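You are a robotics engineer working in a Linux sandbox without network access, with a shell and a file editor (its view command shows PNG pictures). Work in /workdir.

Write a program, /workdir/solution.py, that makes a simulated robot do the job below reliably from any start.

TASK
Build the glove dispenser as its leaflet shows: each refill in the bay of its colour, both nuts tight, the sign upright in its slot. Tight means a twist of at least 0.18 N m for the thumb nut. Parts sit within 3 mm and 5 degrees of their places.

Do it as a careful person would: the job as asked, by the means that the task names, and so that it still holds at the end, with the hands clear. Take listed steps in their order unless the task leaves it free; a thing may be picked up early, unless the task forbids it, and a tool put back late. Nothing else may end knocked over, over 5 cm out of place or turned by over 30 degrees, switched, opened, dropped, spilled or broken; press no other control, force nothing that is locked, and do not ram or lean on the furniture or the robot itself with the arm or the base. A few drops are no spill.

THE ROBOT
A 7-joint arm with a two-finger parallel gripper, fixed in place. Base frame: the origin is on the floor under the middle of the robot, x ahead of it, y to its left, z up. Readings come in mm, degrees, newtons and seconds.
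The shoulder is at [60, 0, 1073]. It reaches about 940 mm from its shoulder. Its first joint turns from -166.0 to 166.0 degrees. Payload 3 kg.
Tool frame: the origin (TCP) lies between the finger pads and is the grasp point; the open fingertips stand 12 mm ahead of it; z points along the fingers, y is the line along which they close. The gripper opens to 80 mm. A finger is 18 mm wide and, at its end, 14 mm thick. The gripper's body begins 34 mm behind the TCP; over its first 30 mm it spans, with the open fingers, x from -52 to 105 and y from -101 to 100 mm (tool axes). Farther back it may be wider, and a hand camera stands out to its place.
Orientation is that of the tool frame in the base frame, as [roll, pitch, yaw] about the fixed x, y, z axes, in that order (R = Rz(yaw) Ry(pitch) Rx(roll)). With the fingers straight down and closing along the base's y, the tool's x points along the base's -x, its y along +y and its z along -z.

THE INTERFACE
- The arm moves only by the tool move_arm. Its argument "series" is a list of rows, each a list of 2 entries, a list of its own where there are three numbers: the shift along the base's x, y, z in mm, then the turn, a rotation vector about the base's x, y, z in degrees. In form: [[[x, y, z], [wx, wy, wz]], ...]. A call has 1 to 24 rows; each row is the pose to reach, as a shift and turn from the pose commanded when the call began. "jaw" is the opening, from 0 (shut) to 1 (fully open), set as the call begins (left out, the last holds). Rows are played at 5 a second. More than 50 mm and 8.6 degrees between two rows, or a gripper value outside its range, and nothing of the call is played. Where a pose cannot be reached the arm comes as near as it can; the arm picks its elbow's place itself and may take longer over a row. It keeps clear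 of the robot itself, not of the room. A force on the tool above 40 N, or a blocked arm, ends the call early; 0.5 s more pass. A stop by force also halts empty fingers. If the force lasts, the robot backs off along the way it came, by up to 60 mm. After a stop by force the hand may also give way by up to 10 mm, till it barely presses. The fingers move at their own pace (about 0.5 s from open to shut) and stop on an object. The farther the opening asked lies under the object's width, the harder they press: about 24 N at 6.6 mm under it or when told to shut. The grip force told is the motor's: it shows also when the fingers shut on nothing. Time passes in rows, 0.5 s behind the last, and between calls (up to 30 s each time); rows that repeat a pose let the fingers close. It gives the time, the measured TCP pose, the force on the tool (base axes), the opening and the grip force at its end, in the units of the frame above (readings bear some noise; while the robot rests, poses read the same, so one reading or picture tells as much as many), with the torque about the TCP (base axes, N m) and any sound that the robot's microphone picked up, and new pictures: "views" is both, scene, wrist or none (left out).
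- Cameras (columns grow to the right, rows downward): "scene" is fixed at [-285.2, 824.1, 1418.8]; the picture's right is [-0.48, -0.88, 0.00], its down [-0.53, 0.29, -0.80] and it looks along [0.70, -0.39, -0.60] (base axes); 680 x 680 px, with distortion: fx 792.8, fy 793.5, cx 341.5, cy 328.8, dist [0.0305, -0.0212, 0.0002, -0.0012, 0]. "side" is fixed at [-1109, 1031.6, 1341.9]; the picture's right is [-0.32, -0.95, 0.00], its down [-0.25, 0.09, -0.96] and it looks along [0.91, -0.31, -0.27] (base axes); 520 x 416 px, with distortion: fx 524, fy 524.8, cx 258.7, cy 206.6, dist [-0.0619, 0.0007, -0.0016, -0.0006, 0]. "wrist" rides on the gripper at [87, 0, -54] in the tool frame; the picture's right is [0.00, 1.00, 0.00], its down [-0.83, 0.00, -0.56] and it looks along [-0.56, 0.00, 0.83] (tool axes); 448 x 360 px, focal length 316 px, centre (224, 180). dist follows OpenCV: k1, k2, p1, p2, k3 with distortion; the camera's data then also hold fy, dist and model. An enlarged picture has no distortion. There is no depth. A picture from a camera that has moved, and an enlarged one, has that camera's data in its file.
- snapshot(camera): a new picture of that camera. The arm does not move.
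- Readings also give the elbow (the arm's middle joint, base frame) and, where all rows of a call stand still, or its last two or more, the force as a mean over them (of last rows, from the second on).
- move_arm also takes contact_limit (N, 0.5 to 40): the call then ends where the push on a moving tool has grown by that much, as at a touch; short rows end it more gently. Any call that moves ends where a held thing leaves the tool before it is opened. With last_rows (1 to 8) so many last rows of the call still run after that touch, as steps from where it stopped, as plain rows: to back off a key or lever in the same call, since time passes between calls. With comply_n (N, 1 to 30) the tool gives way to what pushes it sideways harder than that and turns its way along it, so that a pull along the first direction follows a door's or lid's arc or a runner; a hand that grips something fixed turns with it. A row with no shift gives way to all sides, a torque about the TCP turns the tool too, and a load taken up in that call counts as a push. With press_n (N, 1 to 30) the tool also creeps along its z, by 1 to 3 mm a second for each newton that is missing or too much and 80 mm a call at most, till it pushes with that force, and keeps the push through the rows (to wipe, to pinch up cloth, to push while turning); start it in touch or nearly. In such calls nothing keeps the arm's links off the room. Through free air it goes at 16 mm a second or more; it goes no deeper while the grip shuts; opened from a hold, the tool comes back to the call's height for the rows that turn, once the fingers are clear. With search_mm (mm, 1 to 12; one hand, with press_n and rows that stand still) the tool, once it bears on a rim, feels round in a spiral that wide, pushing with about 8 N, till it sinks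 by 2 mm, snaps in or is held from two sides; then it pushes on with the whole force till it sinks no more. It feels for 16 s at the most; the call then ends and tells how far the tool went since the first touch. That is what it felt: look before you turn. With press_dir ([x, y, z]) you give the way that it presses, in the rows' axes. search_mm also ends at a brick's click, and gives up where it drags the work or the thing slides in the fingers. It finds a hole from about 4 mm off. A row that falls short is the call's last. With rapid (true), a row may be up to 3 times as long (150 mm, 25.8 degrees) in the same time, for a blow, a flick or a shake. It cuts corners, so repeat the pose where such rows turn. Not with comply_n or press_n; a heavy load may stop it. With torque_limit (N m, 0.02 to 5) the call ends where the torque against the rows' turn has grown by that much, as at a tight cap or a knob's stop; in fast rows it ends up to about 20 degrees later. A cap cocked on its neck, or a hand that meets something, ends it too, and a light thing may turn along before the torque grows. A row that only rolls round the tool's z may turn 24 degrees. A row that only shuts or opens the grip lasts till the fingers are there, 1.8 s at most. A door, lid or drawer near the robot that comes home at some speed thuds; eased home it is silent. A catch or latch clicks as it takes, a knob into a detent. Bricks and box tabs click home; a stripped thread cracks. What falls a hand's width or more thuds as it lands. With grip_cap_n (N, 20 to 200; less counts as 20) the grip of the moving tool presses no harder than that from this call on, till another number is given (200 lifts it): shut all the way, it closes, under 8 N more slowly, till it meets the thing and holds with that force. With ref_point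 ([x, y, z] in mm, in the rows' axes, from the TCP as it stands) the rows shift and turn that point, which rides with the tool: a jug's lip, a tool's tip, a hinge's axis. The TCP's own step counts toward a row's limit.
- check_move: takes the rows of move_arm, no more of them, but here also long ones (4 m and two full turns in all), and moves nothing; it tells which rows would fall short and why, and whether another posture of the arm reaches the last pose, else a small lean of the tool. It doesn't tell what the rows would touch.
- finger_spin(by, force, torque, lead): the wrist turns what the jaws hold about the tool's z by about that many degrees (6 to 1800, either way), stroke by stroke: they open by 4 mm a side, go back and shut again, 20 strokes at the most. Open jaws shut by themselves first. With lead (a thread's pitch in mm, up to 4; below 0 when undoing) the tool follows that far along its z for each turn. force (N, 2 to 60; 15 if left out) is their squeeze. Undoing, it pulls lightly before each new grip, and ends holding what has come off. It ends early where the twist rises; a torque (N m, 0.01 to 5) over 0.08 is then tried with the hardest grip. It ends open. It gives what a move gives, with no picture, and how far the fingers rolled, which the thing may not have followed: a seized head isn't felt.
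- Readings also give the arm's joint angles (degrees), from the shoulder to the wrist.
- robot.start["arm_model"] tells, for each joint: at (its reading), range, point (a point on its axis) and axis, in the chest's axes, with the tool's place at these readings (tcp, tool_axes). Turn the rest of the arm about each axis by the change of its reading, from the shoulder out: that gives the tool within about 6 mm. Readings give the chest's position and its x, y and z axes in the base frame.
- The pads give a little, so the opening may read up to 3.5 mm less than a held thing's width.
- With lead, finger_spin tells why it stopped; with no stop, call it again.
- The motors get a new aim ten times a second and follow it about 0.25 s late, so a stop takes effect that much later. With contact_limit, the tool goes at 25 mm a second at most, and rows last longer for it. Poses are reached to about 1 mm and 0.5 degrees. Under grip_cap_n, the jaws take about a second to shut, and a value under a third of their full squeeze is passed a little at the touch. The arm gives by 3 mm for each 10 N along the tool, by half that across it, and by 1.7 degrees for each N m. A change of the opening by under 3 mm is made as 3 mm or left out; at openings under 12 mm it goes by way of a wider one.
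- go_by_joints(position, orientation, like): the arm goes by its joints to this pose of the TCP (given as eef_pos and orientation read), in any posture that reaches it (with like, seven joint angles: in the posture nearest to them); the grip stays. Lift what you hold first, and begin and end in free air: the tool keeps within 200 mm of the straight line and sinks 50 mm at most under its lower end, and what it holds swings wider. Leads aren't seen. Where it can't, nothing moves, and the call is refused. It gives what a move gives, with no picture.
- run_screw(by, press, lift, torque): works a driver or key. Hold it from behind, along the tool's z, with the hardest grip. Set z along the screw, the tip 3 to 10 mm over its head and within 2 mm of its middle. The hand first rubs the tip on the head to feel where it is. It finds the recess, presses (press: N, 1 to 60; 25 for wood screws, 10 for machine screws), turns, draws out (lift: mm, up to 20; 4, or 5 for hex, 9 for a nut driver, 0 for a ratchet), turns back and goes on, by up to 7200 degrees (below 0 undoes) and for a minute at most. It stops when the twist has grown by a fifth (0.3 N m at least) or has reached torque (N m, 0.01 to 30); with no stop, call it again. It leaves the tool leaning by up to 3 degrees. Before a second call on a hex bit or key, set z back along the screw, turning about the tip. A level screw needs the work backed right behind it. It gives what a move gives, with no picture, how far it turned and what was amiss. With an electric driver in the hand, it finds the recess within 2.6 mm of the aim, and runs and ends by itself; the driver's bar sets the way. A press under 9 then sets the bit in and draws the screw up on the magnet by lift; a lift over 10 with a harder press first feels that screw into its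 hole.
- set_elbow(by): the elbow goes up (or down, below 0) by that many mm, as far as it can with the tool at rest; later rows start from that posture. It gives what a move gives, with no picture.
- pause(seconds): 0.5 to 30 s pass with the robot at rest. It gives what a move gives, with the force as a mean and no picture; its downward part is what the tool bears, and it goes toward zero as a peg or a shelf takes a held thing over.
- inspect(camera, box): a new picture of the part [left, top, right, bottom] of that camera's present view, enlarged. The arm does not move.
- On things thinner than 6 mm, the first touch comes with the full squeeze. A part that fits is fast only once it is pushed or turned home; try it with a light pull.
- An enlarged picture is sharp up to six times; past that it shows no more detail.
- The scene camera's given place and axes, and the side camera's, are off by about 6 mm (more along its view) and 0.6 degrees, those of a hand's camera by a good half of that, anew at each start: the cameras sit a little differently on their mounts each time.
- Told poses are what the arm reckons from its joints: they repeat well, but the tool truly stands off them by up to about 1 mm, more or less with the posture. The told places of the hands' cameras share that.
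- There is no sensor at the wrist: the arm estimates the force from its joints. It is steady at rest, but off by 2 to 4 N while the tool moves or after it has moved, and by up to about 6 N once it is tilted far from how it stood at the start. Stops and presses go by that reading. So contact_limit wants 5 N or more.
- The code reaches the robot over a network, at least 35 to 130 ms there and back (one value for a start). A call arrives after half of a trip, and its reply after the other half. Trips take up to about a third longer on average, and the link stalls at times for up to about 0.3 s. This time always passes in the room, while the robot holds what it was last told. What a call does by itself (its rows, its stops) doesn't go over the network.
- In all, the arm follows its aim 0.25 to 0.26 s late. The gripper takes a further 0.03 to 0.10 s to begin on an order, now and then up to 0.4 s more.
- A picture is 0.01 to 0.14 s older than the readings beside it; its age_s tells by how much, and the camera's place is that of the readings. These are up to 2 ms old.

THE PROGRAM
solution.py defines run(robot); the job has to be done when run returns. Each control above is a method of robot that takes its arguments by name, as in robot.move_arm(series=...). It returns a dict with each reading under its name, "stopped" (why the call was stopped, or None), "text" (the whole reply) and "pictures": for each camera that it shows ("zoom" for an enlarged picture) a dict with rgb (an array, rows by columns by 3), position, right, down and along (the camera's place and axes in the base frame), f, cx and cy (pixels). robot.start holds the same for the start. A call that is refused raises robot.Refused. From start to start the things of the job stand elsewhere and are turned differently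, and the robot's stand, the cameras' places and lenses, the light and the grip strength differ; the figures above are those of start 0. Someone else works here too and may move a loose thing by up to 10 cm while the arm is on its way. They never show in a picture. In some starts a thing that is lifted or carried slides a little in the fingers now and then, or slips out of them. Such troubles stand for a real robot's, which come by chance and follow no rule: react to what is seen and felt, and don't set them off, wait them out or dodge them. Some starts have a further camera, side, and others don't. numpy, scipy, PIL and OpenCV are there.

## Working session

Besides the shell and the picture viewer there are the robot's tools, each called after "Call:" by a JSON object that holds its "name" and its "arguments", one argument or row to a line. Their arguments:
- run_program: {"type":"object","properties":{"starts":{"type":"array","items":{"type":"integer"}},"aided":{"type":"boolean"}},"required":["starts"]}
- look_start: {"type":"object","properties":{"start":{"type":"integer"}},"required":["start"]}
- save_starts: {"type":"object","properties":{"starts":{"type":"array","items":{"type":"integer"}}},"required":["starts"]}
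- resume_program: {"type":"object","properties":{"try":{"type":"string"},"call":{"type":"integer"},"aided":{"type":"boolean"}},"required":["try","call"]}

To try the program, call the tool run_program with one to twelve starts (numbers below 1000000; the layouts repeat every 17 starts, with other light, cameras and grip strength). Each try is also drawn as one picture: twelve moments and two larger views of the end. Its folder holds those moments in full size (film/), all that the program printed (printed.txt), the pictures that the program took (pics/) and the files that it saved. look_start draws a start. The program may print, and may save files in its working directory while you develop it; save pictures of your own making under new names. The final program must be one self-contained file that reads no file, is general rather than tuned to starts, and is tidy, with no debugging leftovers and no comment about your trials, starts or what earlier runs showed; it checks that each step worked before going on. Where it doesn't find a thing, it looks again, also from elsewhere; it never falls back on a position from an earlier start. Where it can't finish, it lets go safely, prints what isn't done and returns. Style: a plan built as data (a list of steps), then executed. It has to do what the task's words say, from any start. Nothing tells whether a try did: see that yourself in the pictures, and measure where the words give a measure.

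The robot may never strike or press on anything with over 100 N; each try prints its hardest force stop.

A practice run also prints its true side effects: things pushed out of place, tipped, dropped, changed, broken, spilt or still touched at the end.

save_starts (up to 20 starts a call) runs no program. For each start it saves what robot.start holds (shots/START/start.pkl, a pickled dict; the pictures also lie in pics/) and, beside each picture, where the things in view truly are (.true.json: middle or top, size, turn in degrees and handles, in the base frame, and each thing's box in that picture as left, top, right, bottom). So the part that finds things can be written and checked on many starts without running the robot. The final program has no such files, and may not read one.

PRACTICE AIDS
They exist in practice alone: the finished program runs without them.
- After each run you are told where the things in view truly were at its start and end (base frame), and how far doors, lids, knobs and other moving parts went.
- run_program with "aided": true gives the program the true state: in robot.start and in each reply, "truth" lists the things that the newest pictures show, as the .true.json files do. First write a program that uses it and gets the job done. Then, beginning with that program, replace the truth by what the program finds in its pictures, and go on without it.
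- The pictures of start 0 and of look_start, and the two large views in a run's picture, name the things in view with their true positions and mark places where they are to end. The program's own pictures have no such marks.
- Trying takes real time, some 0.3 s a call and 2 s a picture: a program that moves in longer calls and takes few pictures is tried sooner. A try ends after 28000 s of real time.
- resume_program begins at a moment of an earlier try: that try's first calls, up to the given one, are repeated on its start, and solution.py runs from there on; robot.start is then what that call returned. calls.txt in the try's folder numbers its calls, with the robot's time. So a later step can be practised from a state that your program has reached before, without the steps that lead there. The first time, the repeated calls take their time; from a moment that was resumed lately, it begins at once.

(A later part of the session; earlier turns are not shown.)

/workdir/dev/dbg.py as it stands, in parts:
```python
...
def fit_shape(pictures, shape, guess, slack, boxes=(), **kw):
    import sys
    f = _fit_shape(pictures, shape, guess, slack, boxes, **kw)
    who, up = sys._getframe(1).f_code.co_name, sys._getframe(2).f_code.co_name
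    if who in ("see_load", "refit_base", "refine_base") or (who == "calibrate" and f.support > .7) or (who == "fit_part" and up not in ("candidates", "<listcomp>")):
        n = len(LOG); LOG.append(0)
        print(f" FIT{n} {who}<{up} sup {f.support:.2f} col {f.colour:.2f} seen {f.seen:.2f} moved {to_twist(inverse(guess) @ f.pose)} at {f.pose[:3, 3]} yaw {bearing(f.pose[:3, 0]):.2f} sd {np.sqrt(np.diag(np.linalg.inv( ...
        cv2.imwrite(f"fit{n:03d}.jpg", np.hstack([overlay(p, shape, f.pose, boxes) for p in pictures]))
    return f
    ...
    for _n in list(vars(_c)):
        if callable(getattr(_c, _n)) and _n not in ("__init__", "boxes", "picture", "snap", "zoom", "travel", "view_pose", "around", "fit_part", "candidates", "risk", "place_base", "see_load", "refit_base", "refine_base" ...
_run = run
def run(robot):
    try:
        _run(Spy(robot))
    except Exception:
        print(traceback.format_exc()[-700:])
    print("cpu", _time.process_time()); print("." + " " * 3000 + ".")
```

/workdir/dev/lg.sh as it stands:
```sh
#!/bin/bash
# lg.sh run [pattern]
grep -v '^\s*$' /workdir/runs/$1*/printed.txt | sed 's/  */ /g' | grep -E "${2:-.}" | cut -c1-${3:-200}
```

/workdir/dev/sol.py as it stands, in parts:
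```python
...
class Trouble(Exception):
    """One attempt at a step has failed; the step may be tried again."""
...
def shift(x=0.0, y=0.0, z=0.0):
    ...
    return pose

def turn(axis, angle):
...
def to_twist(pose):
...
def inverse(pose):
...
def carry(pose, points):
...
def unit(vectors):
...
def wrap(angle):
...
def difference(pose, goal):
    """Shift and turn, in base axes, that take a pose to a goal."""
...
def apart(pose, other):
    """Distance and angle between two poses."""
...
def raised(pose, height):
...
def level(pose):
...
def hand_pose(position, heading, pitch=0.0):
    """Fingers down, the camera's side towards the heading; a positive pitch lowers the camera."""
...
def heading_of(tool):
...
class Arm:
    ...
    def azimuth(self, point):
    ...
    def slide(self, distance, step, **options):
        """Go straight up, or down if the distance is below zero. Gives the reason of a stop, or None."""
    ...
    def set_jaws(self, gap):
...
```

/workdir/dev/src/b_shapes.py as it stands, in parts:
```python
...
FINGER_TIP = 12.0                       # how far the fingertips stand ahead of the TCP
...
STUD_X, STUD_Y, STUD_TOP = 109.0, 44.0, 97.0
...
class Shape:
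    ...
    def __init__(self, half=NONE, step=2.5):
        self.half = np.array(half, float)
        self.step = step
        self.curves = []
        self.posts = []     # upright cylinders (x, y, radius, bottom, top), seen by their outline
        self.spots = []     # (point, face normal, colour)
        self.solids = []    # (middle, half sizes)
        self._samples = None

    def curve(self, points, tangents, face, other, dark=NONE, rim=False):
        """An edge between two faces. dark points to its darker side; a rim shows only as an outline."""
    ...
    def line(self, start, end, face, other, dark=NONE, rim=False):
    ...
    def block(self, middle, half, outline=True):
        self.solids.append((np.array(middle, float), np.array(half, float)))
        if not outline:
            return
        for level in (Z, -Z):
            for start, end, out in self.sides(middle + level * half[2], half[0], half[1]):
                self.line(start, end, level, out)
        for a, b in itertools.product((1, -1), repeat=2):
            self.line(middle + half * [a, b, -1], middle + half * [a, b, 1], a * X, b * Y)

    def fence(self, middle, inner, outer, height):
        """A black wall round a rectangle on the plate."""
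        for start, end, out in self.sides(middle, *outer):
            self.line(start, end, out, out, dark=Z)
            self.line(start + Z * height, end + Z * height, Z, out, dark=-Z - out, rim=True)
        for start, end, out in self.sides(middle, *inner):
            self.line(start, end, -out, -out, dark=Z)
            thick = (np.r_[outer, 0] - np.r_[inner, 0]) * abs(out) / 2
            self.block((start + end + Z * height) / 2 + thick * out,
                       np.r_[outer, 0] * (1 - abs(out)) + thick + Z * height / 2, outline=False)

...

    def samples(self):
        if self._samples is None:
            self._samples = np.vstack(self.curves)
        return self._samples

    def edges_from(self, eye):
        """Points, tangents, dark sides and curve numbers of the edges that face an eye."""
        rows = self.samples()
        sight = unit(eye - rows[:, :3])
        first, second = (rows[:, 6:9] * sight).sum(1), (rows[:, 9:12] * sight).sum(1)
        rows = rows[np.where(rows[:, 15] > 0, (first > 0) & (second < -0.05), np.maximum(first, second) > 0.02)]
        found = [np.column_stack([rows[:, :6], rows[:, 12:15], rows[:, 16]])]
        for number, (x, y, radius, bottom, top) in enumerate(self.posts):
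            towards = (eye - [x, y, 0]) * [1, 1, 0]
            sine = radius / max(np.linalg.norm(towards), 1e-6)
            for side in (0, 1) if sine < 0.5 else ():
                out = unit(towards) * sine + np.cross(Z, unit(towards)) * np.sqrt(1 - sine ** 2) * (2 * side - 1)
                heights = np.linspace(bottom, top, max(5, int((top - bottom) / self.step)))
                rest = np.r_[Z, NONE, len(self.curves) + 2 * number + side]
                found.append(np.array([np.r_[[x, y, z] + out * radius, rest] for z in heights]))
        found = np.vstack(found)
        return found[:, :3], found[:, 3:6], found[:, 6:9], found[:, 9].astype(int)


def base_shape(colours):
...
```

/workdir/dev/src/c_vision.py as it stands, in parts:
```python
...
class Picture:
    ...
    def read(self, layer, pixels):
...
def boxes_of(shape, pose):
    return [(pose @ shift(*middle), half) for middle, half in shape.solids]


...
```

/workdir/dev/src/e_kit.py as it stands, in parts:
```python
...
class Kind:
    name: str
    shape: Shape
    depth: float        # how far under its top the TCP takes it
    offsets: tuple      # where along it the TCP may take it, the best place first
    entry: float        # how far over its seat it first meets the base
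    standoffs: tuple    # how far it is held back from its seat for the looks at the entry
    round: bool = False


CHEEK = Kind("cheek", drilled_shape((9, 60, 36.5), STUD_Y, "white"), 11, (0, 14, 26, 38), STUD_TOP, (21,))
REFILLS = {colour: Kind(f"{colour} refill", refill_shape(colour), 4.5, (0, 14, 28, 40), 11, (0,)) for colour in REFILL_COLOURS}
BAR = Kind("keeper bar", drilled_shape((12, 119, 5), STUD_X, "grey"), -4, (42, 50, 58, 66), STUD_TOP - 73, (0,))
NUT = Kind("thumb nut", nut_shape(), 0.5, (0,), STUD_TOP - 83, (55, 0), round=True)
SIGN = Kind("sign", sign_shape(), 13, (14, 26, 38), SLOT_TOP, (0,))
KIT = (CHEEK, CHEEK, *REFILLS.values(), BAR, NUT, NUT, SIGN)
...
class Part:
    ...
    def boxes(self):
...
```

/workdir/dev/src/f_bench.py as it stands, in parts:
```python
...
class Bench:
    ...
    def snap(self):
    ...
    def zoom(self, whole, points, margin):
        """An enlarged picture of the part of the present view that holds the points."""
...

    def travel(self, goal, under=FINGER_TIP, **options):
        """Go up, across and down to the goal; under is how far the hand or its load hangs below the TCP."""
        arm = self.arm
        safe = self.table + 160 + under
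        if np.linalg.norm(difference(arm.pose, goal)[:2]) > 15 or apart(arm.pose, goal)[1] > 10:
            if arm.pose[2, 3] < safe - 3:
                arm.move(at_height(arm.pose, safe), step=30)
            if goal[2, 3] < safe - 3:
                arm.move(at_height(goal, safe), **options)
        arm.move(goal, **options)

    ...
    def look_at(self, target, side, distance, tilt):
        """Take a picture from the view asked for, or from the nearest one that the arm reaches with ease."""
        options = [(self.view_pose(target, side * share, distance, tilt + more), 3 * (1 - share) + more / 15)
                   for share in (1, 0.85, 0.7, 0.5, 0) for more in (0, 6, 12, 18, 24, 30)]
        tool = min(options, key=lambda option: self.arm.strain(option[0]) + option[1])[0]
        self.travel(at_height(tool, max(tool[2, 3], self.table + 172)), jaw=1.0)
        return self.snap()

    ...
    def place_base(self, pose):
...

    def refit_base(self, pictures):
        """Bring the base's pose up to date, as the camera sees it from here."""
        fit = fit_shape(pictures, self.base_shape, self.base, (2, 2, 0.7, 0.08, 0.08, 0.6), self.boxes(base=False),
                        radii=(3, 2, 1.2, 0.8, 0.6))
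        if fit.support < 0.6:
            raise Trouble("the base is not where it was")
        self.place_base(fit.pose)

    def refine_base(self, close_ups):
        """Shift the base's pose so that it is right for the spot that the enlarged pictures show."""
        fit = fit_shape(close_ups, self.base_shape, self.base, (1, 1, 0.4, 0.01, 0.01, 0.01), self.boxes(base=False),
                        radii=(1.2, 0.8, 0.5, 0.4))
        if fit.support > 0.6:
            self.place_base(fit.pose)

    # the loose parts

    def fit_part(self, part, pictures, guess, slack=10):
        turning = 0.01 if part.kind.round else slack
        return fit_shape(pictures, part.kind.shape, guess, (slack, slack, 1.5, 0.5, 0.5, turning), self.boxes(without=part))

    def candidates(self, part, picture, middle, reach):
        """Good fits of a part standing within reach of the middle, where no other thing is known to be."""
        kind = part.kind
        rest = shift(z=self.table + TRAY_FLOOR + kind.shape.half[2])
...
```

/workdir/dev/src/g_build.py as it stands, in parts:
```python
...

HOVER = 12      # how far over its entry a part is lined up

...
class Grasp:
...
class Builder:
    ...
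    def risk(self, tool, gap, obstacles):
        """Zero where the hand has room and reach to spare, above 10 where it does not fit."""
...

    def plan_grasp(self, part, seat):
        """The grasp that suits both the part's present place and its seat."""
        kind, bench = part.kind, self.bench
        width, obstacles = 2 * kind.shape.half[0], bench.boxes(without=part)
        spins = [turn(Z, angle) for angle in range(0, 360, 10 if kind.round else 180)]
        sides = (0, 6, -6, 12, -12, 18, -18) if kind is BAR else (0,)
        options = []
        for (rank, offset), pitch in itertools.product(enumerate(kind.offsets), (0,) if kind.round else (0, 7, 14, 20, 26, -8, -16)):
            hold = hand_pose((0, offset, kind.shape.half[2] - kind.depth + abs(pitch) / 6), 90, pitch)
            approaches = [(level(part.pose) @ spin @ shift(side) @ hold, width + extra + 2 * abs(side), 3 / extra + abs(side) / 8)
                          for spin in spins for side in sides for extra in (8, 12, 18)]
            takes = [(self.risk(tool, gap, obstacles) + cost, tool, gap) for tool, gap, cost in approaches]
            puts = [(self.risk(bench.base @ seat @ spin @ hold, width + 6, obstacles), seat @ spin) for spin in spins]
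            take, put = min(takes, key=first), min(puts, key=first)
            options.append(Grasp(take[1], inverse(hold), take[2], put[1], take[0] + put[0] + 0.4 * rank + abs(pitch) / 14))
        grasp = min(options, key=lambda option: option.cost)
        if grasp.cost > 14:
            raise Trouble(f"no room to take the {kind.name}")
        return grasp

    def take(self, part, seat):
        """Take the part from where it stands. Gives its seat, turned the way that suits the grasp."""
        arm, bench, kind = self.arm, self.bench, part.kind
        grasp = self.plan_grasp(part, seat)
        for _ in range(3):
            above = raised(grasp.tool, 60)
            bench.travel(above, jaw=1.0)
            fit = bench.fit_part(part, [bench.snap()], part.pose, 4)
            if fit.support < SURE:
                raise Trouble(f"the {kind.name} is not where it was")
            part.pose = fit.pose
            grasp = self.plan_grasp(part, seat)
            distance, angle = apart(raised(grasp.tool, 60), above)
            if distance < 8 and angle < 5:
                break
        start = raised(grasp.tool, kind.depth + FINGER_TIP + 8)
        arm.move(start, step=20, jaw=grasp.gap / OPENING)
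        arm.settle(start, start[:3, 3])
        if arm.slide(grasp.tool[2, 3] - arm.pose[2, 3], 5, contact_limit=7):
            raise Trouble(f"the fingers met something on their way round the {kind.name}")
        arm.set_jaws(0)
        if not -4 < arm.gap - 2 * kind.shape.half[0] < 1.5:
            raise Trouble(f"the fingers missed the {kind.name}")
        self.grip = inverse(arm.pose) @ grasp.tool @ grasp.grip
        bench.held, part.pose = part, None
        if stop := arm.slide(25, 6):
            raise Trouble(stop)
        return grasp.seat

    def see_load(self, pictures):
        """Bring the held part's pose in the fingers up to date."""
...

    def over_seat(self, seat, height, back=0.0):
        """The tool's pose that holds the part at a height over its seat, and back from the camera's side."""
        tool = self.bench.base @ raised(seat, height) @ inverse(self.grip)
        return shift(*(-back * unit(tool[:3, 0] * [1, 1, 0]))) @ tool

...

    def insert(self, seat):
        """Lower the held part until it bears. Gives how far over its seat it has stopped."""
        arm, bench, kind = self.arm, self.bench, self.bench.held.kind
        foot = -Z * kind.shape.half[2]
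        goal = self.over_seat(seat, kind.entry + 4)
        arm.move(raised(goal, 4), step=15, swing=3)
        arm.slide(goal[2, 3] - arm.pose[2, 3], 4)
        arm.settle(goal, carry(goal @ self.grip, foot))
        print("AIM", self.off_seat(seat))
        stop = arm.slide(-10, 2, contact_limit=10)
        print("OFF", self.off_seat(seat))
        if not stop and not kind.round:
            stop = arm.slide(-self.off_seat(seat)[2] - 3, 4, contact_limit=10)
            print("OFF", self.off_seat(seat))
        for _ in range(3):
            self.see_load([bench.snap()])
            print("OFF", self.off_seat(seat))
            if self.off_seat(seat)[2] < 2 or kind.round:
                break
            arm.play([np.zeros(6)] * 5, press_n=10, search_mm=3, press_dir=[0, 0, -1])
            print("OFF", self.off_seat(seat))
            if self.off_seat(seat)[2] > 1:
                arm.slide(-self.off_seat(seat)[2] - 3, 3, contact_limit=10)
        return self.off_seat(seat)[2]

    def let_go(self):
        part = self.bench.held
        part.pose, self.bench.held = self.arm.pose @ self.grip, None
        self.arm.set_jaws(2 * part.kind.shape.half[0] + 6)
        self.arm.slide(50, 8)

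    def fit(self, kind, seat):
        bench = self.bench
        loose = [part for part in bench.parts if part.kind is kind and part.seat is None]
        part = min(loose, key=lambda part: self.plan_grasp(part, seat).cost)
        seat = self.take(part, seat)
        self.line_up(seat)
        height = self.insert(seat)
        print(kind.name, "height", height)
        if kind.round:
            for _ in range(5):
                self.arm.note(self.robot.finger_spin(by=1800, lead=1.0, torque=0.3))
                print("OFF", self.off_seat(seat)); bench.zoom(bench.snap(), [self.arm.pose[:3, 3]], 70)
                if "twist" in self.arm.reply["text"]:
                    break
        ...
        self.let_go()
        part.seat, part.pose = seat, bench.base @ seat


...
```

View /workdir/v/a.png

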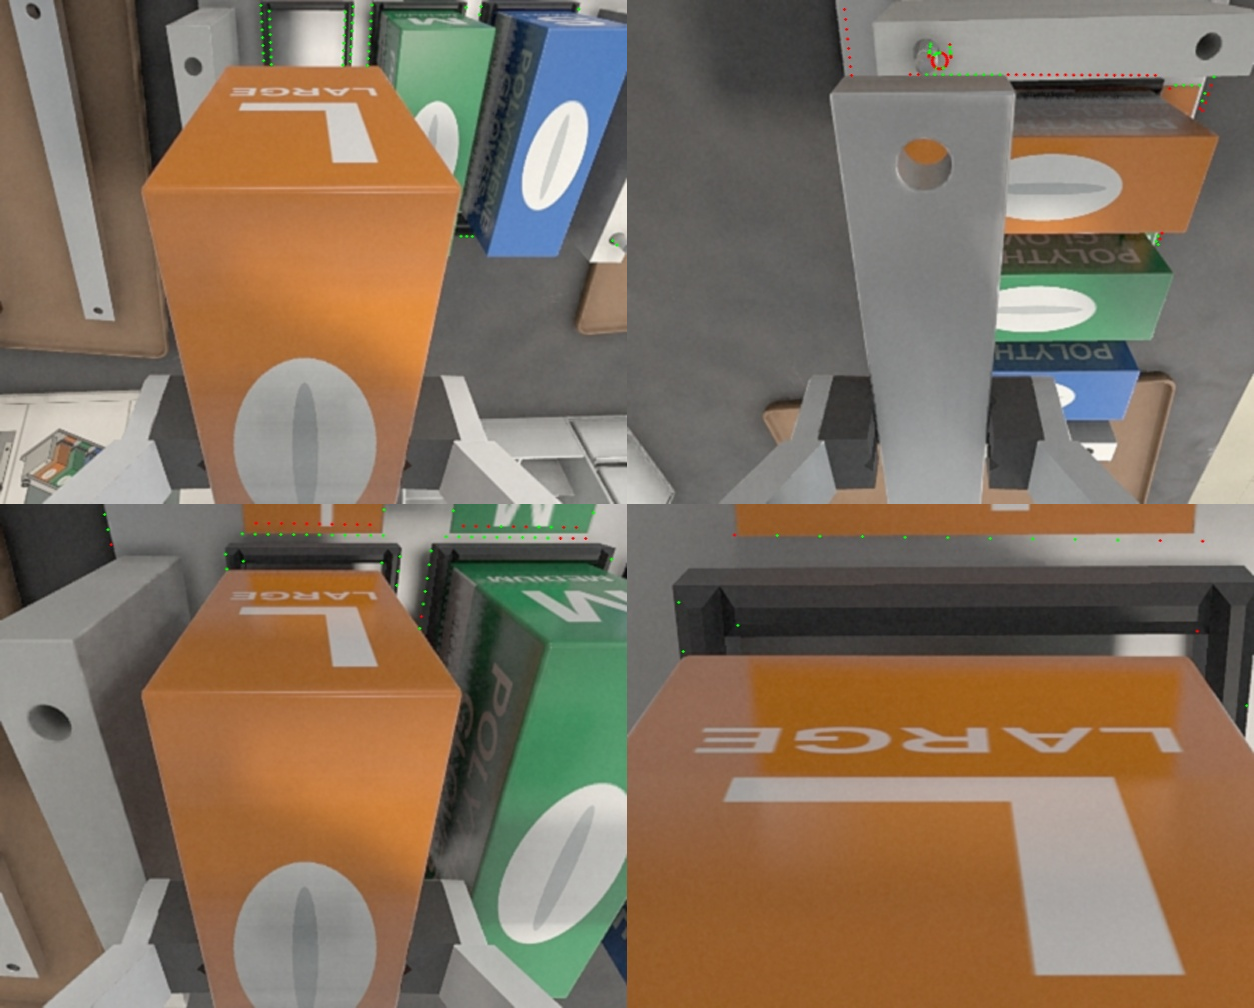

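```bash
cd /workdir && python - <<'EOF'
def sub(f,a,b,n=1):
    s=open(f).read(); assert a in s,(f,a); open(f,'w').write(s.replace(a,b,n))
f='dev/src/b_shapes.py'
sub(f,"self.solids = []    # (middle, half sizes)","self.solids = []    # (pose, half sizes)")
sub(f,"self.solids.append((np.array(middle, float), np.array(half, float)))","self.solids.append((shift(*middle), np.array(half, float)))")
sub(f,"""            self.line(start, end, -out, -out, dark=Z)
""","""            self.line(start, end, -out, -out, dark=Z)
            self.line(start + Z * height, end + Z * height, Z, -out, dark=out - Z, rim=True)
""")
sub(f,"(first > 0) & (second < -0.05)","(first > 0) & (second <= 0.02)")
sub(f,"""    def samples(self):""","""    def add(self, other, pose):
        \"\"\"Take in the edges and solids of another shape that stands upright at a pose.\"\"\"
        for rows in other.curves:
            directions = (rows[:, 3:15].reshape(-1, 4, 3) @ pose[:3, :3].T).transpose(1, 0, 2)
            self.curve(carry(pose, rows[:, :3]), *directions, rim=rows[0, 15])
        self.solids += [(pose @ place, half) for place, half in other.solids]

    def samples(self):""")
sub('dev/src/c_vision.py',"return [(pose @ shift(*middle), half) for middle, half in shape.solids]","return [(pose @ place, half) for place, half in shape.solids]")
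f='dev/src/e_kit.py'
sub(f,"    standoffs: tuple    # how far it is held back from its seat for the looks at the entry\n","    mark: float         # how far from its middle it meets a stud, or the end of its bay or slot\n")
sub(f,"STUD_TOP, (21,))","STUD_TOP, STUD_Y)")
sub(f,"11, (0,))","11, 59)")
sub(f,"STUD_TOP - 73, (0,))","STUD_TOP - 73, STUD_X)")
sub(f,"(55, 0), round","0, round")
sub(f,"SLOT_TOP, (0,))","SLOT_TOP, 75)")
f='dev/src/f_bench.py'
s=open(f).read()
a=s.index("    def refit_base"); b=s.index("    def refine_base")
s=s[:a]+'''    def assembly(self):
        """The shape of the base with all that has been fitted to it."""
        shape = base_shape(self.colours)
        for part in self.parts:
            if part.seat is not None:
                shape.add(part.kind.shape, part.seat)
        return shape

    def refit_base(self, pictures):
        """Bring the base's pose up to date, as the camera sees it from here."""
        loose = [box for part in self.parts if part.pose is not None and part.seat is None for box in part.boxes()]
        fit = fit_shape(pictures, self.assembly(), self.base, (1.5, 1.5, 0.7, 0.05, 0.05, 0.3), loose,
                        radii=(3, 2, 1.2, 0.8, 0.6))
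        if fit.support < 0.55:
            raise Trouble("the base is not where it was")
        self.place_base(fit.pose)

'''+s[b:]
s=s.replace("""                        radii=(1.2, 0.8, 0.5, 0.4))
        if fit.support > 0.6:""","""                        radii=(1.2, 0.8, 0.5, 0.4))
        if fit.support > 0.6:""")
s=s.replace("    # the loose parts\n",'''    def check_seat(self, part, seat):
        """Look at a part that has been let go, and book it as fitted if it sits in its place."""
        picture = self.look_at(carry(self.base @ seat, Z * part.kind.shape.half[2]), None, 240, 24)
        part.pose = self.base @ seat
        self.refit_base([picture])
        fit = fit_shape([picture], part.kind.shape, self.base @ seat, (2, 2, 2, 2, 2, 0.01 if part.kind.round else 2),
                        self.boxes(without=part), radii=(2.5, 1.5, 0.9, 0.7))
        distance, angle = apart(fit.pose, self.base @ seat)
        print("CHECK", part.kind.name, to_twist(inverse(self.base @ seat) @ fit.pose), round(fit.support, 2))
        part.seat = inverse(self.base) @ fit.pose
        self.place_base(self.base)

    # the loose parts
''')
s=s.replace('''        """Take a picture from the view asked for, or from the nearest one that the arm reaches with ease."""
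''','''        """Take a picture from the view asked for, or from the nearest one that the arm reaches with ease."""
        if side is None:
            side = wrap(heading_of(self.arm.pose) - self.arm.azimuth(target) - 180)
''')
open(f,'w').write(s)
f='dev/src/g_build.py'
s=open(f).read()
a=s.index("    def plan_grasp"); b=s.index("    def take")
s=s[:a]+'''    def plan_grasp(self, part, seat):
        """The grasp that suits both the part's present place and its seat."""
        kind, bench = part.kind, self.bench
        width, obstacles = 2 * kind.shape.half[0], bench.boxes(without=part)
        spins = [turn(Z, angle) for angle in range(0, 360, 10 if kind.round else 180)]
        sides = (0, 6, -6, 12, -12, 18, -18) if kind is BAR else (0,)
        holds = [(0.4 * rank + abs(pitch) / 14,
                  hand_pose((0, offset, kind.shape.half[2] - kind.depth + abs(pitch) / 6), 90, pitch))
                 for rank, offset in enumerate(kind.offsets) for pitch in ((0,) if kind.round else PITCHES)]
        ways = sorted(((3 / extra + abs(side) / 8, side, width + extra + 2 * abs(side))
                       for side in sides for extra in (8, 12, 18)), key=first)
        best = Grasp(None, None, None, None, 10)
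        for awkward, hold in sorted(holds, key=first):
            cost, place = min(((awkward + self.risk(bench.base @ seat @ spin @ hold, width + 6, obstacles), seat @ spin)
                               for spin in spins), key=first)
            for (more, side, gap), spin in itertools.product(ways, spins):
                if cost + more < best.cost:
                    tool = level(part.pose) @ spin @ shift(side) @ hold
                    grasp = Grasp(tool, inverse(hold), gap, place, cost + more + self.risk(tool, gap, obstacles))
                    best = min(best, grasp, key=lambda option: option.cost)
        if best.tool is None:
            raise Trouble(f"no room to take the {kind.name}")
        return best

'''+s[b:]
s=s.replace("HOVER = 12 ","PITCHES = (0, 7, 14, 20, 26, -8, -16)\nHOVER = 12 ")
a=s.index("    def over_seat"); b=s.index("    def insert")
s=s[:a]+'''    def over_seat(self, seat, height):
        """The tool's pose that holds the part at a height over its seat."""
        return self.bench.base @ raised(seat, height) @ inverse(self.grip)

    def off_seat(self, seat):
        """The held part's shift and turn from its seat, in the seat's axes."""
        return to_twist(inverse(self.bench.base @ seat) @ self.arm.pose @ self.grip)

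    def line_up(self, seat):
        """Bring the held part over its entry, holding it back a little so that the camera sees both."""
        arm, bench, kind = self.arm, self.bench, self.bench.held.kind
        foot = -Z * kind.shape.half[2]
        mark = foot + Y * kind.mark * np.sign(self.grip[0, 1])
        close_ups = []
        for height in (CARRY - carry(seat, foot)[2], kind.entry + HOVER):
            entry = carry(bench.base @ raised(seat, kind.entry), mark)
            tool = self.over_seat(seat, height)
            camera = tool @ bench.lens
            sight = camera[:3, :3] @ [0, -0.46, 1]
            forward = unit(tool[:3, 0] * [1, 1, 0])
            back = (camera[:3, 3] + sight * (entry[2] - camera[2, 3]) / sight[2] - entry) @ forward
            bench.travel(shift(*(-np.clip(back, 0, 60 if kind.round else 25) * forward)) @ tool,
                         under=carry(self.grip, foot)[2] + 5, straight=bool(close_ups))
            whole = bench.snap()
            close_ups.append(bench.zoom(whole, [entry] if kind.round else [entry, carry(arm.pose @ self.grip, mark)], 50))
            own = bench.zoom(whole, [arm.pose[:3, 3]], 60) if kind.round else close_ups[-1]
            self.see_load([whole, own])
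            bench.refit_base([whole, close_ups[-1]])
            close_ups[-1].fingers += bench.held.boxes()
        bench.held.pose = None
        bench.refine_base(close_ups[-1:])

'''+s[b:]
s=s.replace("HOVER = 12 ","CARRY = 153     # how far over the plate a part's foot is carried\nHOVER = 12 ")
s=s.replace("        part.seat, part.pose = seat, bench.base @ seat\n","        bench.check_seat(part, seat)\n")
s=s.replace("self.arm.set_jaws(2 * part.kind.shape.half[0] + 6)\n        self.arm.slide(50, 8)","self.arm.set_jaws(2 * part.kind.shape.half[0] + 6)\n        self.arm.slide(40, 8)")
open(f,'w').write(s)
f='dev/src/f_bench.py'
sub(f,"def travel(self, goal, under=FINGER_TIP, **options):","def travel(self, goal, under=FINGER_TIP, straight=False, **options):")
sub(f,"if np.linalg.norm(difference(arm.pose, goal)[:2]) > 15 or apart(arm.pose, goal)[1] > 10:","if not straight and (np.linalg.norm(difference(arm.pose, goal)[:2]) > 15 or apart(arm.pose, goal)[1] > 10):")
sub('dev/dbg.py','"refine_base") or','"refine_base", "check_seat") or')
sub('dev/dbg.py','"over_seat",','"over_seat", "assembly",')
sub('dev/dbg.py','''print("." + " " * 3000 + ".")''','''print(("\\u200b" * 1) + " " * 2600)''')
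EOF
python dev/build.py dev/dbg.py; time python dev/off.py | head -3
```

```text
0 che 0.2/0/-0 | che 0.6/0/-0 | blu 1.9/14/7 | gre 1.3/14/-0 | ora 0.7/-0/-0 | kee 3.3/50/-0 | thu 0.4/0/-0 | thu 1.5/0/-0 | sig 0.2/14/-0
1 che 0.7/0/7 | che 0.7/0/7 | blu 3.4/28/20 | gre 1.4/0/7 | ora 0.7/-0/-0 | kee 1.0/50/-0 | thu 0.4/0/-0 | thu 1.8/0/-0 | sig 0.2/14/-0
2 che 0.2/0/-0 | che 0.7/0/7 | blu 2.1/-0/14 | gre 1.3/14/-0 | ora 0.7/-0/-0 | kee 2.1/50/-0 | thu 0.4/0/-0 | thu 1.6/0/-0 | sig 0.2/14/-0
real	0m38.056s
user	0m37.679s
sys	0m0.190s
```

Call:
{"name": "run_program", "arguments": {
  "starts": [0],
  "aided": true
}}

```text
start 0: the program ran to its end; ended at 690 s after 327 calls; force stops 1, the hardest at 40 N; side effects: disp sign is still touched; picture: runs/017_start0/film.png
truly, at the start (base frame, mm): dispenser base middle [435.0, 480.0, 774.0], turned -47.0 degrees; side cheek middle [195.0, 643.0, 760.0], turned -41.0 degrees; side cheek middle [255.0, 591.0, 760.0], turned -41.0 degrees; blue glove refill middle [277.0, 778.0, 760.0], turned -41.0 degrees; green glove refill middle [327.0, 735.0, 760.0], turned -41.0 degrees; orange glove refill middle [377.0, 692.0, 760.0], turned -41.0 degrees; keeper bar middle [622.0, 351.0, 729.0], turned 37.0 degrees; gloves sign middle [730.0, 315.0, 791.0], turned 37.0 degrees; thumb nut middle [626.0, 245.0, 731.0], turned -53.0 degrees; thumb nut middle [578.0, 209.0, 731.0], turned -53.0 degrees
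truly, at the end (base frame, mm): dispenser base middle [434.0, 478.0, 774.0], turned -48.0 degrees; side cheek middle [508.0, 398.0, 768.0], turned 133.0 degrees; side cheek middle [361.0, 559.0, 768.0], turned 132.0 degrees; blue glove refill middle [395.0, 523.0, 768.0], turned -48.0 degrees; green glove refill middle [434.0, 478.0, 768.0], turned -47.0 degrees; orange glove refill middle [474.0, 434.0, 768.0], turned -48.0 degrees; keeper bar middle [467.0, 507.0, 810.0], turned 132.0 degrees; gloves sign middle [491.0, 531.0, 953.0], turned 133.0 degrees; thumb nut middle [540.0, 427.0, 822.0], turned 9.0 degrees; thumb nut middle [393.0, 588.0, 822.0], turned -107.0 degrees; dispenser fittings tray middle [651.0, 313.0, 729.0], turned -53.0 degrees; refill tray middle [276.0, 676.0, 725.0], turned -41.0 degrees; glove dispenser leaflet middle [862.0, 561.0, 853.0], turned -45.0 degrees
truly, parts that move: upper organiser drawer slides from 0 (shut) to 145 (open) mm: 0 at the start, 0 to 0 on the way, 0 at the end; lower organiser drawer slides from 0 (shut) to 145 (open) mm: 0 at the start, 0 to 0 on the way, 0 at the end
```

```bash
cd /workdir && dev/lg.sh 017 "." 150 | sed -n '1,/fit keeper/p' | grep -E "AIM|CHECK|MOUNT|^> (fit)|^!|height|_base<|Trace|Error" | sed 's/ sd .*//; s/moved.*at//' ; dev/lg.sh 017 "." 330 | sed -n '/fit keeper/,$p' | grep -E "FIT|AIM|OFF|CHECK|^> (fit)|^!|TEXT|height|limit|finger|jaw': 0.0|Trace|Error"
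```

```text
 MOUNT [ 0.67 1.87 1.47 0.24 0.18 -0.29] BASE [433.82 482.6 730.86] -46.988070010709514
> fit cheek
 FIT13 refit_base<line_up sup 0.88 col 0.99 seen 0.42  [434.8 483.25 731.68] yaw -46.67
 FIT15 refit_base<line_up sup 0.93 col 0.99 seen 0.37  [433.47 483.49 731.25] yaw -46.85
 FIT16 refine_base<line_up sup 0.96 col 0.50 seen 0.09  [433.47 483.46 731.27] yaw -46.85
AIM [ -0.4 0.18 101.12 0.2 -0.23 0.16]
cheek height 0.530010290093152
 FIT18 refit_base<check_seat sup 0.92 col 0.96 seen 0.79  [433.87 483.45 731.16] yaw -46.95
CHECK cheek [-0.22 0.02 -0.12 0.03 0.1 0.13] 0.99
> fit cheek
 FIT22 refit_base<line_up sup 0.97 col 1.00 seen 0.31  [433.5 481.75 729.71] yaw -47.03
 FIT24 refit_base<line_up sup 0.94 col 0.81 seen 0.27  [432.68 483.11 731.29] yaw -46.99
 FIT25 refine_base<line_up sup 0.99 col 0.50 seen 0.09  [432.69 483.06 731.33] yaw -46.99
AIM [ 0.28 -0.17 101.54 -0.22 0.05 0.25]
cheek height -0.0340374256056144
 FIT27 refit_base<check_seat sup 0.93 col 0.80 seen 0.64  [433.41 482.95 730.95] yaw -46.91
CHECK cheek [-0.13 0.38 0.3 0.11 -0.48 0.22] 0.98
> fit blue refill
 FIT31 refit_base<line_up sup 0.84 col 0.50 seen 0.14  [433.86 482.6 730.38] yaw -47.02
 FIT33 refit_base<line_up sup 0.82 col 0.50 seen 0.15  [433.57 482.64 731.04] yaw -47.04
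 FIT34 refine_base<line_up sup 0.00 col 0.00 seen 0.00  [433.57 482.64 731.04] yaw -47.04
AIM [-0.16 -0.05 15.2 -0.17 0.06 0.25]
blue refill height 0.24788937078535156
 FIT36 refit_base<check_seat sup 0.92 col 1.00 seen 0.65  [434.4 482. 730.68] yaw -47.06
CHECK blue refill [-0.63 -0.87 -0.57 0.27 -0.11 -0.04] 0.98
> fit green refill
 FIT40 refit_base<line_up sup 0.86 col 1.00 seen 0.53  [434.25 481.92 731.07] yaw -46.79
 FIT42 refit_base<line_up sup 0.76 col 0.50 seen 0.22  [433.2 481.74 731.76] yaw -46.93
 FIT43 refine_base<line_up sup 0.64 col 0.50 seen 0.10  [432.82 481.37 731.9 ] yaw -46.93
AIM [-0.11 -0.03 14.37 0.05 0.02 0.2 ]
green refill height -0.7480422582253468
 FIT45 refit_base<check_seat sup 0.89 col 1.00 seen 0.68  [433.41 481.5 729.72] yaw -47.02
CHECK green refill [ 0.04 0.42 -0.81 0.34 0.06 0.2 ] 0.99
> fit orange refill
 FIT49 refit_base<line_up sup 0.76 col 0.50 seen 0.28  [435.24 480.91 730.92] yaw -46.75
 FIT51 refit_base<line_up sup 0.84 col 0.50 seen 0.15  [432.83 481.57 731.43] yaw -46.83
 FIT52 refine_base<line_up sup 0.74 col 0.50 seen 0.03  [432.83 481.55 731.32] yaw -46.83
AIM [ 0.22 0.09 14.9 0.07 0.02 -0.17]
orange refill height -0.5108803270424005
 FIT54 refit_base<check_seat sup 0.82 col 1.00 seen 0.54  [434.02 481.57 731.02] yaw -47.08
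CHECK orange refill [ 0.32 -0.14 -0.96 0.14 0.11 0.02] 0.87
> fit keeper bar
> fit keeper bar
 FIT56 fit_part<take sup 0.90 col 1.00 seen 0.85 moved [ 1.84 2.52 -0.27 -0.23 -0.02 -0.06] at [620.96 354.96 727.65] yaw 127.01 sd [0.18 0.27 0.65 0.41 0.35 0.07]
 FIT57 fit_part<take sup 0.96 col 1.00 seen 0.83 moved [-0.91 0.21 -0.18 0.13 -0.06 -0.06] at [621.33 354.1 727.47] yaw 126.95 sd [0.12 0.17 0.76 0.43 0.4 0.08]
 FIT58 fit_part<take sup 0.92 col 1.00 seen 0.84 moved [ 0.52 -0.98 0.57 -0.25 -0.03 0.06] at [621.81 355.1 728.05] yaw 127.02 sd [0.21 0.28 0.63 0.4 0.35 0.06]
 #209 t248 move_a 4 [[-0.0, -0.0, -17.0], [0.0, 0.0, 0.0]] {'contact_limit': 7} -> [598.9, 315.6, 738.1] F[1.1, 0.7, -0.3] g79.9/0.1 q7 3.5 ez 1245 
 #210 t250 move_a 2 [[0.0, 0.0, 0.0], [0.0, 0.0, 0.0]] {'jaw': 0.0} -> [598.8, 315.6, 738.0] F[0.8, 1.3, -0.8] g23.8/23.9 q7 3.5 ez 1245 
 FIT59 see_load<line_up sup 0.98 col 1.00 seen 0.49 moved [-0.28 -0.27 1.2 -0.83 0. 0.69] at [465.18 511.62 890.45] yaw -136.09 sd [0.15 0.15 0.62 0.36 0.37 0.11]
 FIT60 refit_base<line_up sup 0.86 col 0.54 seen 0.17 moved [-0.36 0.7 1.1 0.01 -0.05 -0.14] at [434.29 482.31 732.13] yaw -47.22 sd [0.14 0.08 0.13 0.04 0.04 0.05]
 FIT61 see_load<line_up sup 0.98 col 1.00 seen 0.49 moved [-0.04 -0.41 -0.68 0.02 -0.04 0.04] at [462.06 516.61 846.5 ] yaw -136.98 sd [0.16 0.15 0.62 0.36 0.37 0.12]
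 FIT62 refit_base<line_up sup 0.84 col 0.50 seen 0.12 moved [-0.48 0.2 0.19 0.01 -0.01 -0.1 ] at [434.11 482.79 732.32] yaw -47.32 sd [0.1 0.09 0.1 0.04 0.04 0.04]
 FIT63 refine_base<line_up sup 0.00 col 0.00 seen 0.00 moved [0. 0. 0. 0. 0. 0.] at [434.11 482.79 732.32] yaw -47.32 sd [1000. 1000. 1000. 1000. 1000. 1000.]
AIM [ 0.15 -0.41 28.38 0.08 -0.11 -0.25]
 #228 t268 move_a 5 [[-0.0, -0.0, -10.0], [0.0, 0.0, 0.0]] {'contact_limit': 10} -> [494.3, 480.3, 839.8] F[1.3, -1.5, 0.8] g23.8/23.5 q7 -72.5 ez 1268 
OFF [-0.13 0.08 19.63 -0.52 -0.1 -0.15]
 #229 t269 move_a 6 [[-0.0, -0.0, -22.6], [0.0, 0.0, 0.0]] {'contact_limit': 10} -> [493.9, 480.7, 826.8] F[0.2, -1.0, 1.3] g23.8/23.7 q7 -72.2 ez 1262 stopped in row 6: the force on the tool changed by as much as was asked; the commanded pose now lies on the row's line, as far along as the tool got
 TEXT wrist_torque: [-0.17, 0.06, 0.05] | stops so far: 1, the hardest at 40 N | stopped in row 6: the force on the tool changed by as much as was asked; the commanded pose now lies on the row's line, as far along as the tool got
OFF [ 0.13 -0.46 6.41 -0.22 -0.01 0.14]
 FIT64 see_load<insert sup 0.94 col 1.00 seen 0.40 moved [-0.11 0.55 3.62 -5.54 0.04 -0.09] at [466.2 512.5 820.46] yaw -137.27 sd [0.17 0.17 1.1 0.61 0.59 0.14]
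OFF [ 0.02 0.1 10.02 -5.75 0.03 0.04]
 TEXT mean force: [0.72, -0.34, 6.08] | wrist_torque: [-0.02, 0.31, 0.02] | the tool went since the first touch: [-0.4, -0.5, -7.9] | stops so far: 1, the hardest at 40 N | stopped in row 5: it sank and bears again, or is held from two sides; the commanded pose is now the measured one
OFF [ 0.55 0.43 1.39 -4.75 -0.08 0.05]
 #232 t275 move_a 2 [[-0.0, -0.0, -4.4], [0.0, 0.0, 0.0]] {'contact_limit': 10} -> [493.7, 480.2, 818.9] F[1.4, 0.6, 1.4] g23.8/23.7 q7 -71.2 ez 1259 stopped in row 2: the force on the tool changed by as much as was asked; the commanded pose now lies on the row's line, as far along as the tool got
 TEXT wrist_torque: [0.04, 0.33, 0.01] | stops so far: 1, the hardest at 40 N | stopped in row 2: the force on the tool changed by as much as was asked; the commanded pose now lies on the row's line, as far along as the tool got
 FIT65 see_load<insert sup 0.91 col 1.00 seen 0.42 moved [-0.25 -0.1 -2.08 3.72 -0.08 -0.02] at [466.08 512.28 809.76] yaw -137.29 sd [0.15 0.14 0.74 0.43 0.43 0.11]
OFF [ 0.28 0.16 -0.68 -1.03 -0.06 0.03]
keeper bar height -0.6813476239427558
 FIT66 refit_base<check_seat sup 0.81 col 1.00 seen 0.50 moved [ 0.81 -0.21 -0.78 0.03 -0.02 0.3 ] at [434.5 482.06 731.54] yaw -47.02 sd [0.07 0.06 0.14 0.04 0.04 0.04]
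 FIT67 check_seat<w sup 0.90 col 1.00 seen 0.93 moved [-0.04 1.01 0.03 0.41 -0.03 -0.23] at [467.09 511.3 809.71] yaw -137.25 sd [0.19 0.2 1.18 1.15 1.22 0.06]
CHECK keeper bar [-0.04 1.01 0.03 0.41 -0.03 -0.23] 0.9
> fit thumb nut
 FIT68 fit_part<take sup 0.85 col 1.00 seen 1.00 moved [-1.59 0.45 -0.46 0.14 -0.04 0. ] at [577.7 211.53 730.46] yaw 0.00 sd [0.35 0.23 0.55 0.43 0.42 0.01]
 #244 t290 move_a 5 [[-0.0, -0.0, -20.6], [0.0, 0.0, 0.0]] {'contact_limit': 7} -> [577.9, 210.9, 737.8] F[1.5, 0.1, -0.1] g44.0/0.0 q7 55.5 ez 1274 
 #245 t291 move_a 2 [[0.0, 0.0, 0.0], [0.0, 0.0, 0.0]] {'jaw': 0.0} -> [577.8, 210.8, 737.7] F[1.4, 0.0, 0.0] g25.1/24.2 q7 55.5 ez 1274 
 FIT69 see_load<line_up sup 0.78 col 1.00 seen 0.86 moved [-1.91 -1.35 -0.41 -0.16 -0.24 0. ] at [352.02 637.52 891.05] yaw -137.50 sd [0.32 0.32 0.27 0.32 0.39 0.01]
 FIT70 refit_base<line_up sup 0.84 col 0.50 seen 0.08 moved [-1.03 0.55 -1.14 0.01 0. -0.27] at [434.2 483.19 730.4 ] yaw -47.28 sd [0.11 0.08 0.17 0.04 0.04 0.05]
 FIT71 see_load<line_up sup 0.80 col 1.00 seen 0.86 moved [ 0.29 -0.86 0.11 -0.38 0.09 0. ] at [350.62 638.01 847.27] yaw -136.90 sd [0.28 0.28 0.24 0.3 0.34 0.01]
 FIT72 refit_base<line_up sup 0.85 col 0.50 seen 0.07 moved [-0.24 -0.4 0.54 0.01 0.03 -0.08] at [433.75 483.1 730.94] yaw -47.37 sd [0.12 0.11 0.25 0.04 0.05 0.06]
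 FIT73 refine_base<line_up sup 0.82 col 0.50 seen 0.03 moved [ 0.41 -0.33 -0.04 -0. 0. 0. ] at [433.78 482.57 730.9 ] yaw -47.37 sd [0.09 0.1 0.38 0.01 0.01 0.01]
AIM [ 0.03 0.12 17.49 0.16 -0.16 -0.03]
 #258 t306 move_a 5 [[-0.0, -0.0, -10.0], [0.0, 0.0, 0.0]] {'contact_limit': 10} -> [392.0, 590.5, 836.6] F[1.2, -0.6, -1.4] g25.1/24.6 q7 -53.1 ez 1245 
OFF [ 0.22 -0.17 7.69 0.16 -0.16 -0.03]
 FIT74 see_load<insert sup 0.81 col 1.00 seen 0.86 moved [-0.13 -0.08 -0.03 -1.47 -0.11 0. ] at [391.71 592.58 829.02] yaw -137.39 sd [0.4 0.4 0.35 0.44 0.53 0.01]
OFF [ 0.08 -0.25 7.66 -1.32 -0.27 -0.03]
thumb nut height 7.658483756716702
 #260 t366 finger {'by': 1800, 'lead': 1.0, 'torque': 0.3} -> [391.8, 590.6, 833.3] F[0.2, 0.8, -0.4] g40.0/0.1 q7 119.2 ez 1257 
 TEXT mean force: [0.34, 0.98, -0.37] | wrist_torque: [-0.06, -0.12, -0.08] | stops so far: 1, the hardest at 40 N | fingers rolled: 1100.0 | strokes: 7
OFF [ 3.15 2.63 4.4 -0.73 -3.44 159.34]
 #263 t425 finger {'by': 1800, 'lead': 1.0, 'torque': 0.3} -> [391.0, 590.4, 828.7] F[2.1, 0.5, -1.4] g38.9/0.1 q7 118.8 ez 1255 
 TEXT mean force: [2.35, 0.14, -1.58] | wrist_torque: [-0.07, 0.16, -0.1] | stops so far: 1, the hardest at 40 N | fingers rolled: 900.0 | strokes: 6
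OFF [ 3.84 2.11 -0.22 -0.26 -2.37 158.45]
 #266 t468 finger {'by': 1800, 'lead': 1.0, 'torque': 0.3} -> [390.6, 590.5, 827.1] F[1.4, -0.6, -1.5] g39.2/0.0 q7 -13.8 ez 1258 the twist at the wrist rose to the torque asked for
 TEXT mean force: [1.32, -0.63, -1.51] | wrist_torque: [0.12, 0.14, -0.35] | stops so far: 1, the hardest at 40 N | fingers rolled: 370.0 | strokes: 5 | stopped: the twist at the wrist rose to the torque asked for
OFF [ 0.15 0.24 -1.81 -2.14 0.59 -50.53]
 FIT75 refit_base<check_seat sup 0.90 col 1.00 seen 0.28 moved [ 0.39 0.03 0.43 -0.02 -0.03 0.24] at [434.06 482.3 731.33] yaw -47.13 sd [0.09 0.1 0.2 0.05 0.05 0.06]
 FIT76 check_seat<w sup 0.72 col 1.00 seen 1.00 moved [ 0.33 -0.02 -0.39 -0.56 0.1 -0. ] at [391.53 591.86 821.32] yaw -137.13 sd [0.15 0.59 1.23 1.38 1.04 0.01]
CHECK thumb nut [ 0.33 -0.02 -0.39 -0.56 0.1 -0. ] 0.72
> fit thumb nut
 FIT77 fit_part<take sup 0.85 col 1.00 seen 1.00 moved [-2.47 0.25 -0.22 -0.04 0.21 -0. ] at [624.97 247.02 730.57] yaw -0.00 sd [0.4 0.12 0.55 0.45 0.42 0.01]
 #280 t483 move_a 5 [[-0.0, -0.0, -20.8], [0.0, 0.0, 0.0]] {'contact_limit': 7} -> [625.1, 247.6, 738.0] F[1.4, 0.3, 0.5] g44.0/0.0 q7 29.0 ez 1245 
 #281 t484 move_a 2 [[0.0, 0.0, 0.0], [0.0, 0.0, 0.0]] {'jaw': 0.0} -> [625.0, 247.6, 738.0] F[1.2, 0.2, 1.2] g24.8/24.1 q7 29.2 ez 1245 
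 FIT78 see_load<line_up sup 0.71 col 1.00 seen 0.87 moved [-0.6 -2.2 -0.01 0.07 0.24 -0. ] at [498.23 478.79 891.78] yaw -137.20 sd [0.25 0.27 0.22 0.29 0.35 0.01]
 FIT79 refit_base<line_up sup 0.78 col 0.76 seen 0.37 moved [-0.54 -0.16 0.2 -0.04 0.02 0.23] at [433.58 482.58 731.53] yaw -46.90 sd [0.05 0.06 0.08 0.03 0.03 0.02]
 FIT80 see_load<line_up sup 0.77 col 1.00 seen 0.86 moved [ 0.11 -0.74 -0.76 -0.52 -0.1 -0. ] at [498.41 477.82 848.2 ] yaw -136.80 sd [0.26 0.27 0.22 0.3 0.32 0.01]
 FIT81 refit_base<line_up sup 0.80 col 0.45 seen 0.27 moved [-0.12 -0.11 0.42 -0.05 0. -0.07] at [433.41 482.59 731.95] yaw -46.97 sd [0.07 0.07 0.09 0.04 0.03 0.03]
 FIT82 refine_base<line_up sup 0.62 col 0.50 seen 0.05 moved [ 0.1 0. -0.14 -0. -0. -0. ] at [433.48 482.53 731.81] yaw -46.97 sd [0.09 0.1 0.38 0.01 0.01 0.01]
AIM [ 0.02 0.4 17.98 -0.06 0.04 -0.23]
 #295 t499 move_a 5 [[-0.0, -0.0, -10.0], [0.0, 0.0, 0.0]] {'contact_limit': 10} -> [540.7, 429.9, 841.1] F[0.5, -0.4, 5.0] g24.8/24.6 q7 -80.4 ez 1284 
OFF [ 0.25 -0.12 10.28 -0.16 0.14 -0.23]
 FIT83 see_load<insert sup 0.82 col 1.00 seen 0.84 moved [-0.35 0.33 0.76 0.34 0.04 -0. ] at [539.97 432.8 833.65] yaw -137.20 sd [0.35 0.37 0.31 0.47 0.48 0.01]
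OFF [-0.1 0.21 11.05 0.18 0.18 -0.23]
thumb nut height 11.046609480879932
 #297 t560 finger {'by': 1800, 'lead': 1.0, 'torque': 0.3} -> [539.0, 430.4, 830.7] F[1.0, 0.1, -1.0] g38.9/0.0 q7 118.8 ez 1277 
 TEXT mean force: [1.74, 0.09, -1.71] | wrist_torque: [0.17, 0.13, -0.08] | stops so far: 1, the hardest at 40 N | fingers rolled: 1120.0 | strokes: 7
OFF [ 5.15 2.41 0.69 -0.87 -0.34 139.17]
 #300 t620 finger {'by': 1800, 'lead': 1.0, 'torque': 0.3} -> [538.6, 428.8, 827.3] F[0.5, -1.0, 0.1] g38.9/0.1 q7 118.8 ez 1277 
 TEXT mean force: [0.36, -0.66, 0.31] | wrist_torque: [0.11, -0.06, -0.18] | stops so far: 1, the hardest at 40 N | fingers rolled: 900.0 | strokes: 6
OFF [ 6.47 3.19 -2.75 -0.26 0.53 138.17]
 #303 t666 finger {'by': 1800, 'lead': 1.0, 'torque': 0.3} -> [539.3, 429.1, 826.7] F[1.9, -0.1, -0.5] g38.9/0.1 q7 -6.2 ez 1280 the twist at the wrist rose to the torque asked for
 TEXT mean force: [1.87, -0.08, -0.48] | wrist_torque: [0.06, 0.14, -0.13] | stops so far: 1, the hardest at 40 N | fingers rolled: 396.0 | strokes: 5 | stopped: the twist at the wrist rose to the torque asked for
OFF [ 0.02 3.23 -3.35 -0.35 -0.2 -78.33]
 FIT84 refit_base<check_seat sup 0.57 col 0.92 seen 0.36 moved [ 2.16 0.08 -1.13 0.02 -0.02 -0.17] at [435.02 481. 730.69] yaw -47.14 sd [0.1 0.1 0.2 0.05 0.05 0.07]
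 FIT85 check_seat<w sup 0.84 col 1.00 seen 0.99 moved [ 2.98 0.45 0.44 0.22 1.22 -0. ] at [539.25 428.7 821.96] yaw -137.13 sd [0.31 0.45 1.15 1.26 1.02 0.01]
CHECK thumb nut [ 2.98 0.45 0.44 0.22 1.22 -0. ] 0.84
> fit sign
 FIT86 fit_part<take sup 0.95 col 1.00 seen 0.72 moved [-0. 0.78 0.86 0.1 -0.01 0.02] at [729.63 317.64 790.41] yaw 126.95 sd [0.2 0.25 0.18 0.2 0.16 0.12]
 #321 t682 move_a 7 [[-0.0, -0.0, -33.5], [0.0, 0.0, 0.0]] {'contact_limit': 7} -> [718.3, 309.0, 845.0] F[1.1, -0.7, -1.8] g22.4/0.1 q7 -8.8 ez 1227 
 #322 t684 move_a 2 [[0.0, 0.0, 0.0], [0.0, 0.0, 0.0]] {'jaw': 0.0} -> [718.5, 308.8, 845.1] F[1.4, -0.9, -1.5] g4.1/23.5 q7 -9.0 ez 1227 
 FIT87 see_load<line_up sup 0.53 col 1.00 seen 0.62 moved [-0.14 -0.27 0.7 -0.46 -1.34 -0.23] at [489.41 532.74 952.76] yaw -137.47 sd [0.5 0.55 2.21 0.29 0.21 0.3 ]
! line_up: the sign does not sit in the fingers as it should
! fit: the sign does not sit in the fingers as it should
 raise Trouble(f"the {part.kind.name} does not sit in the fingers as it should")
<run_path>.Trouble: the sign does not sit in the fingers as it should
```

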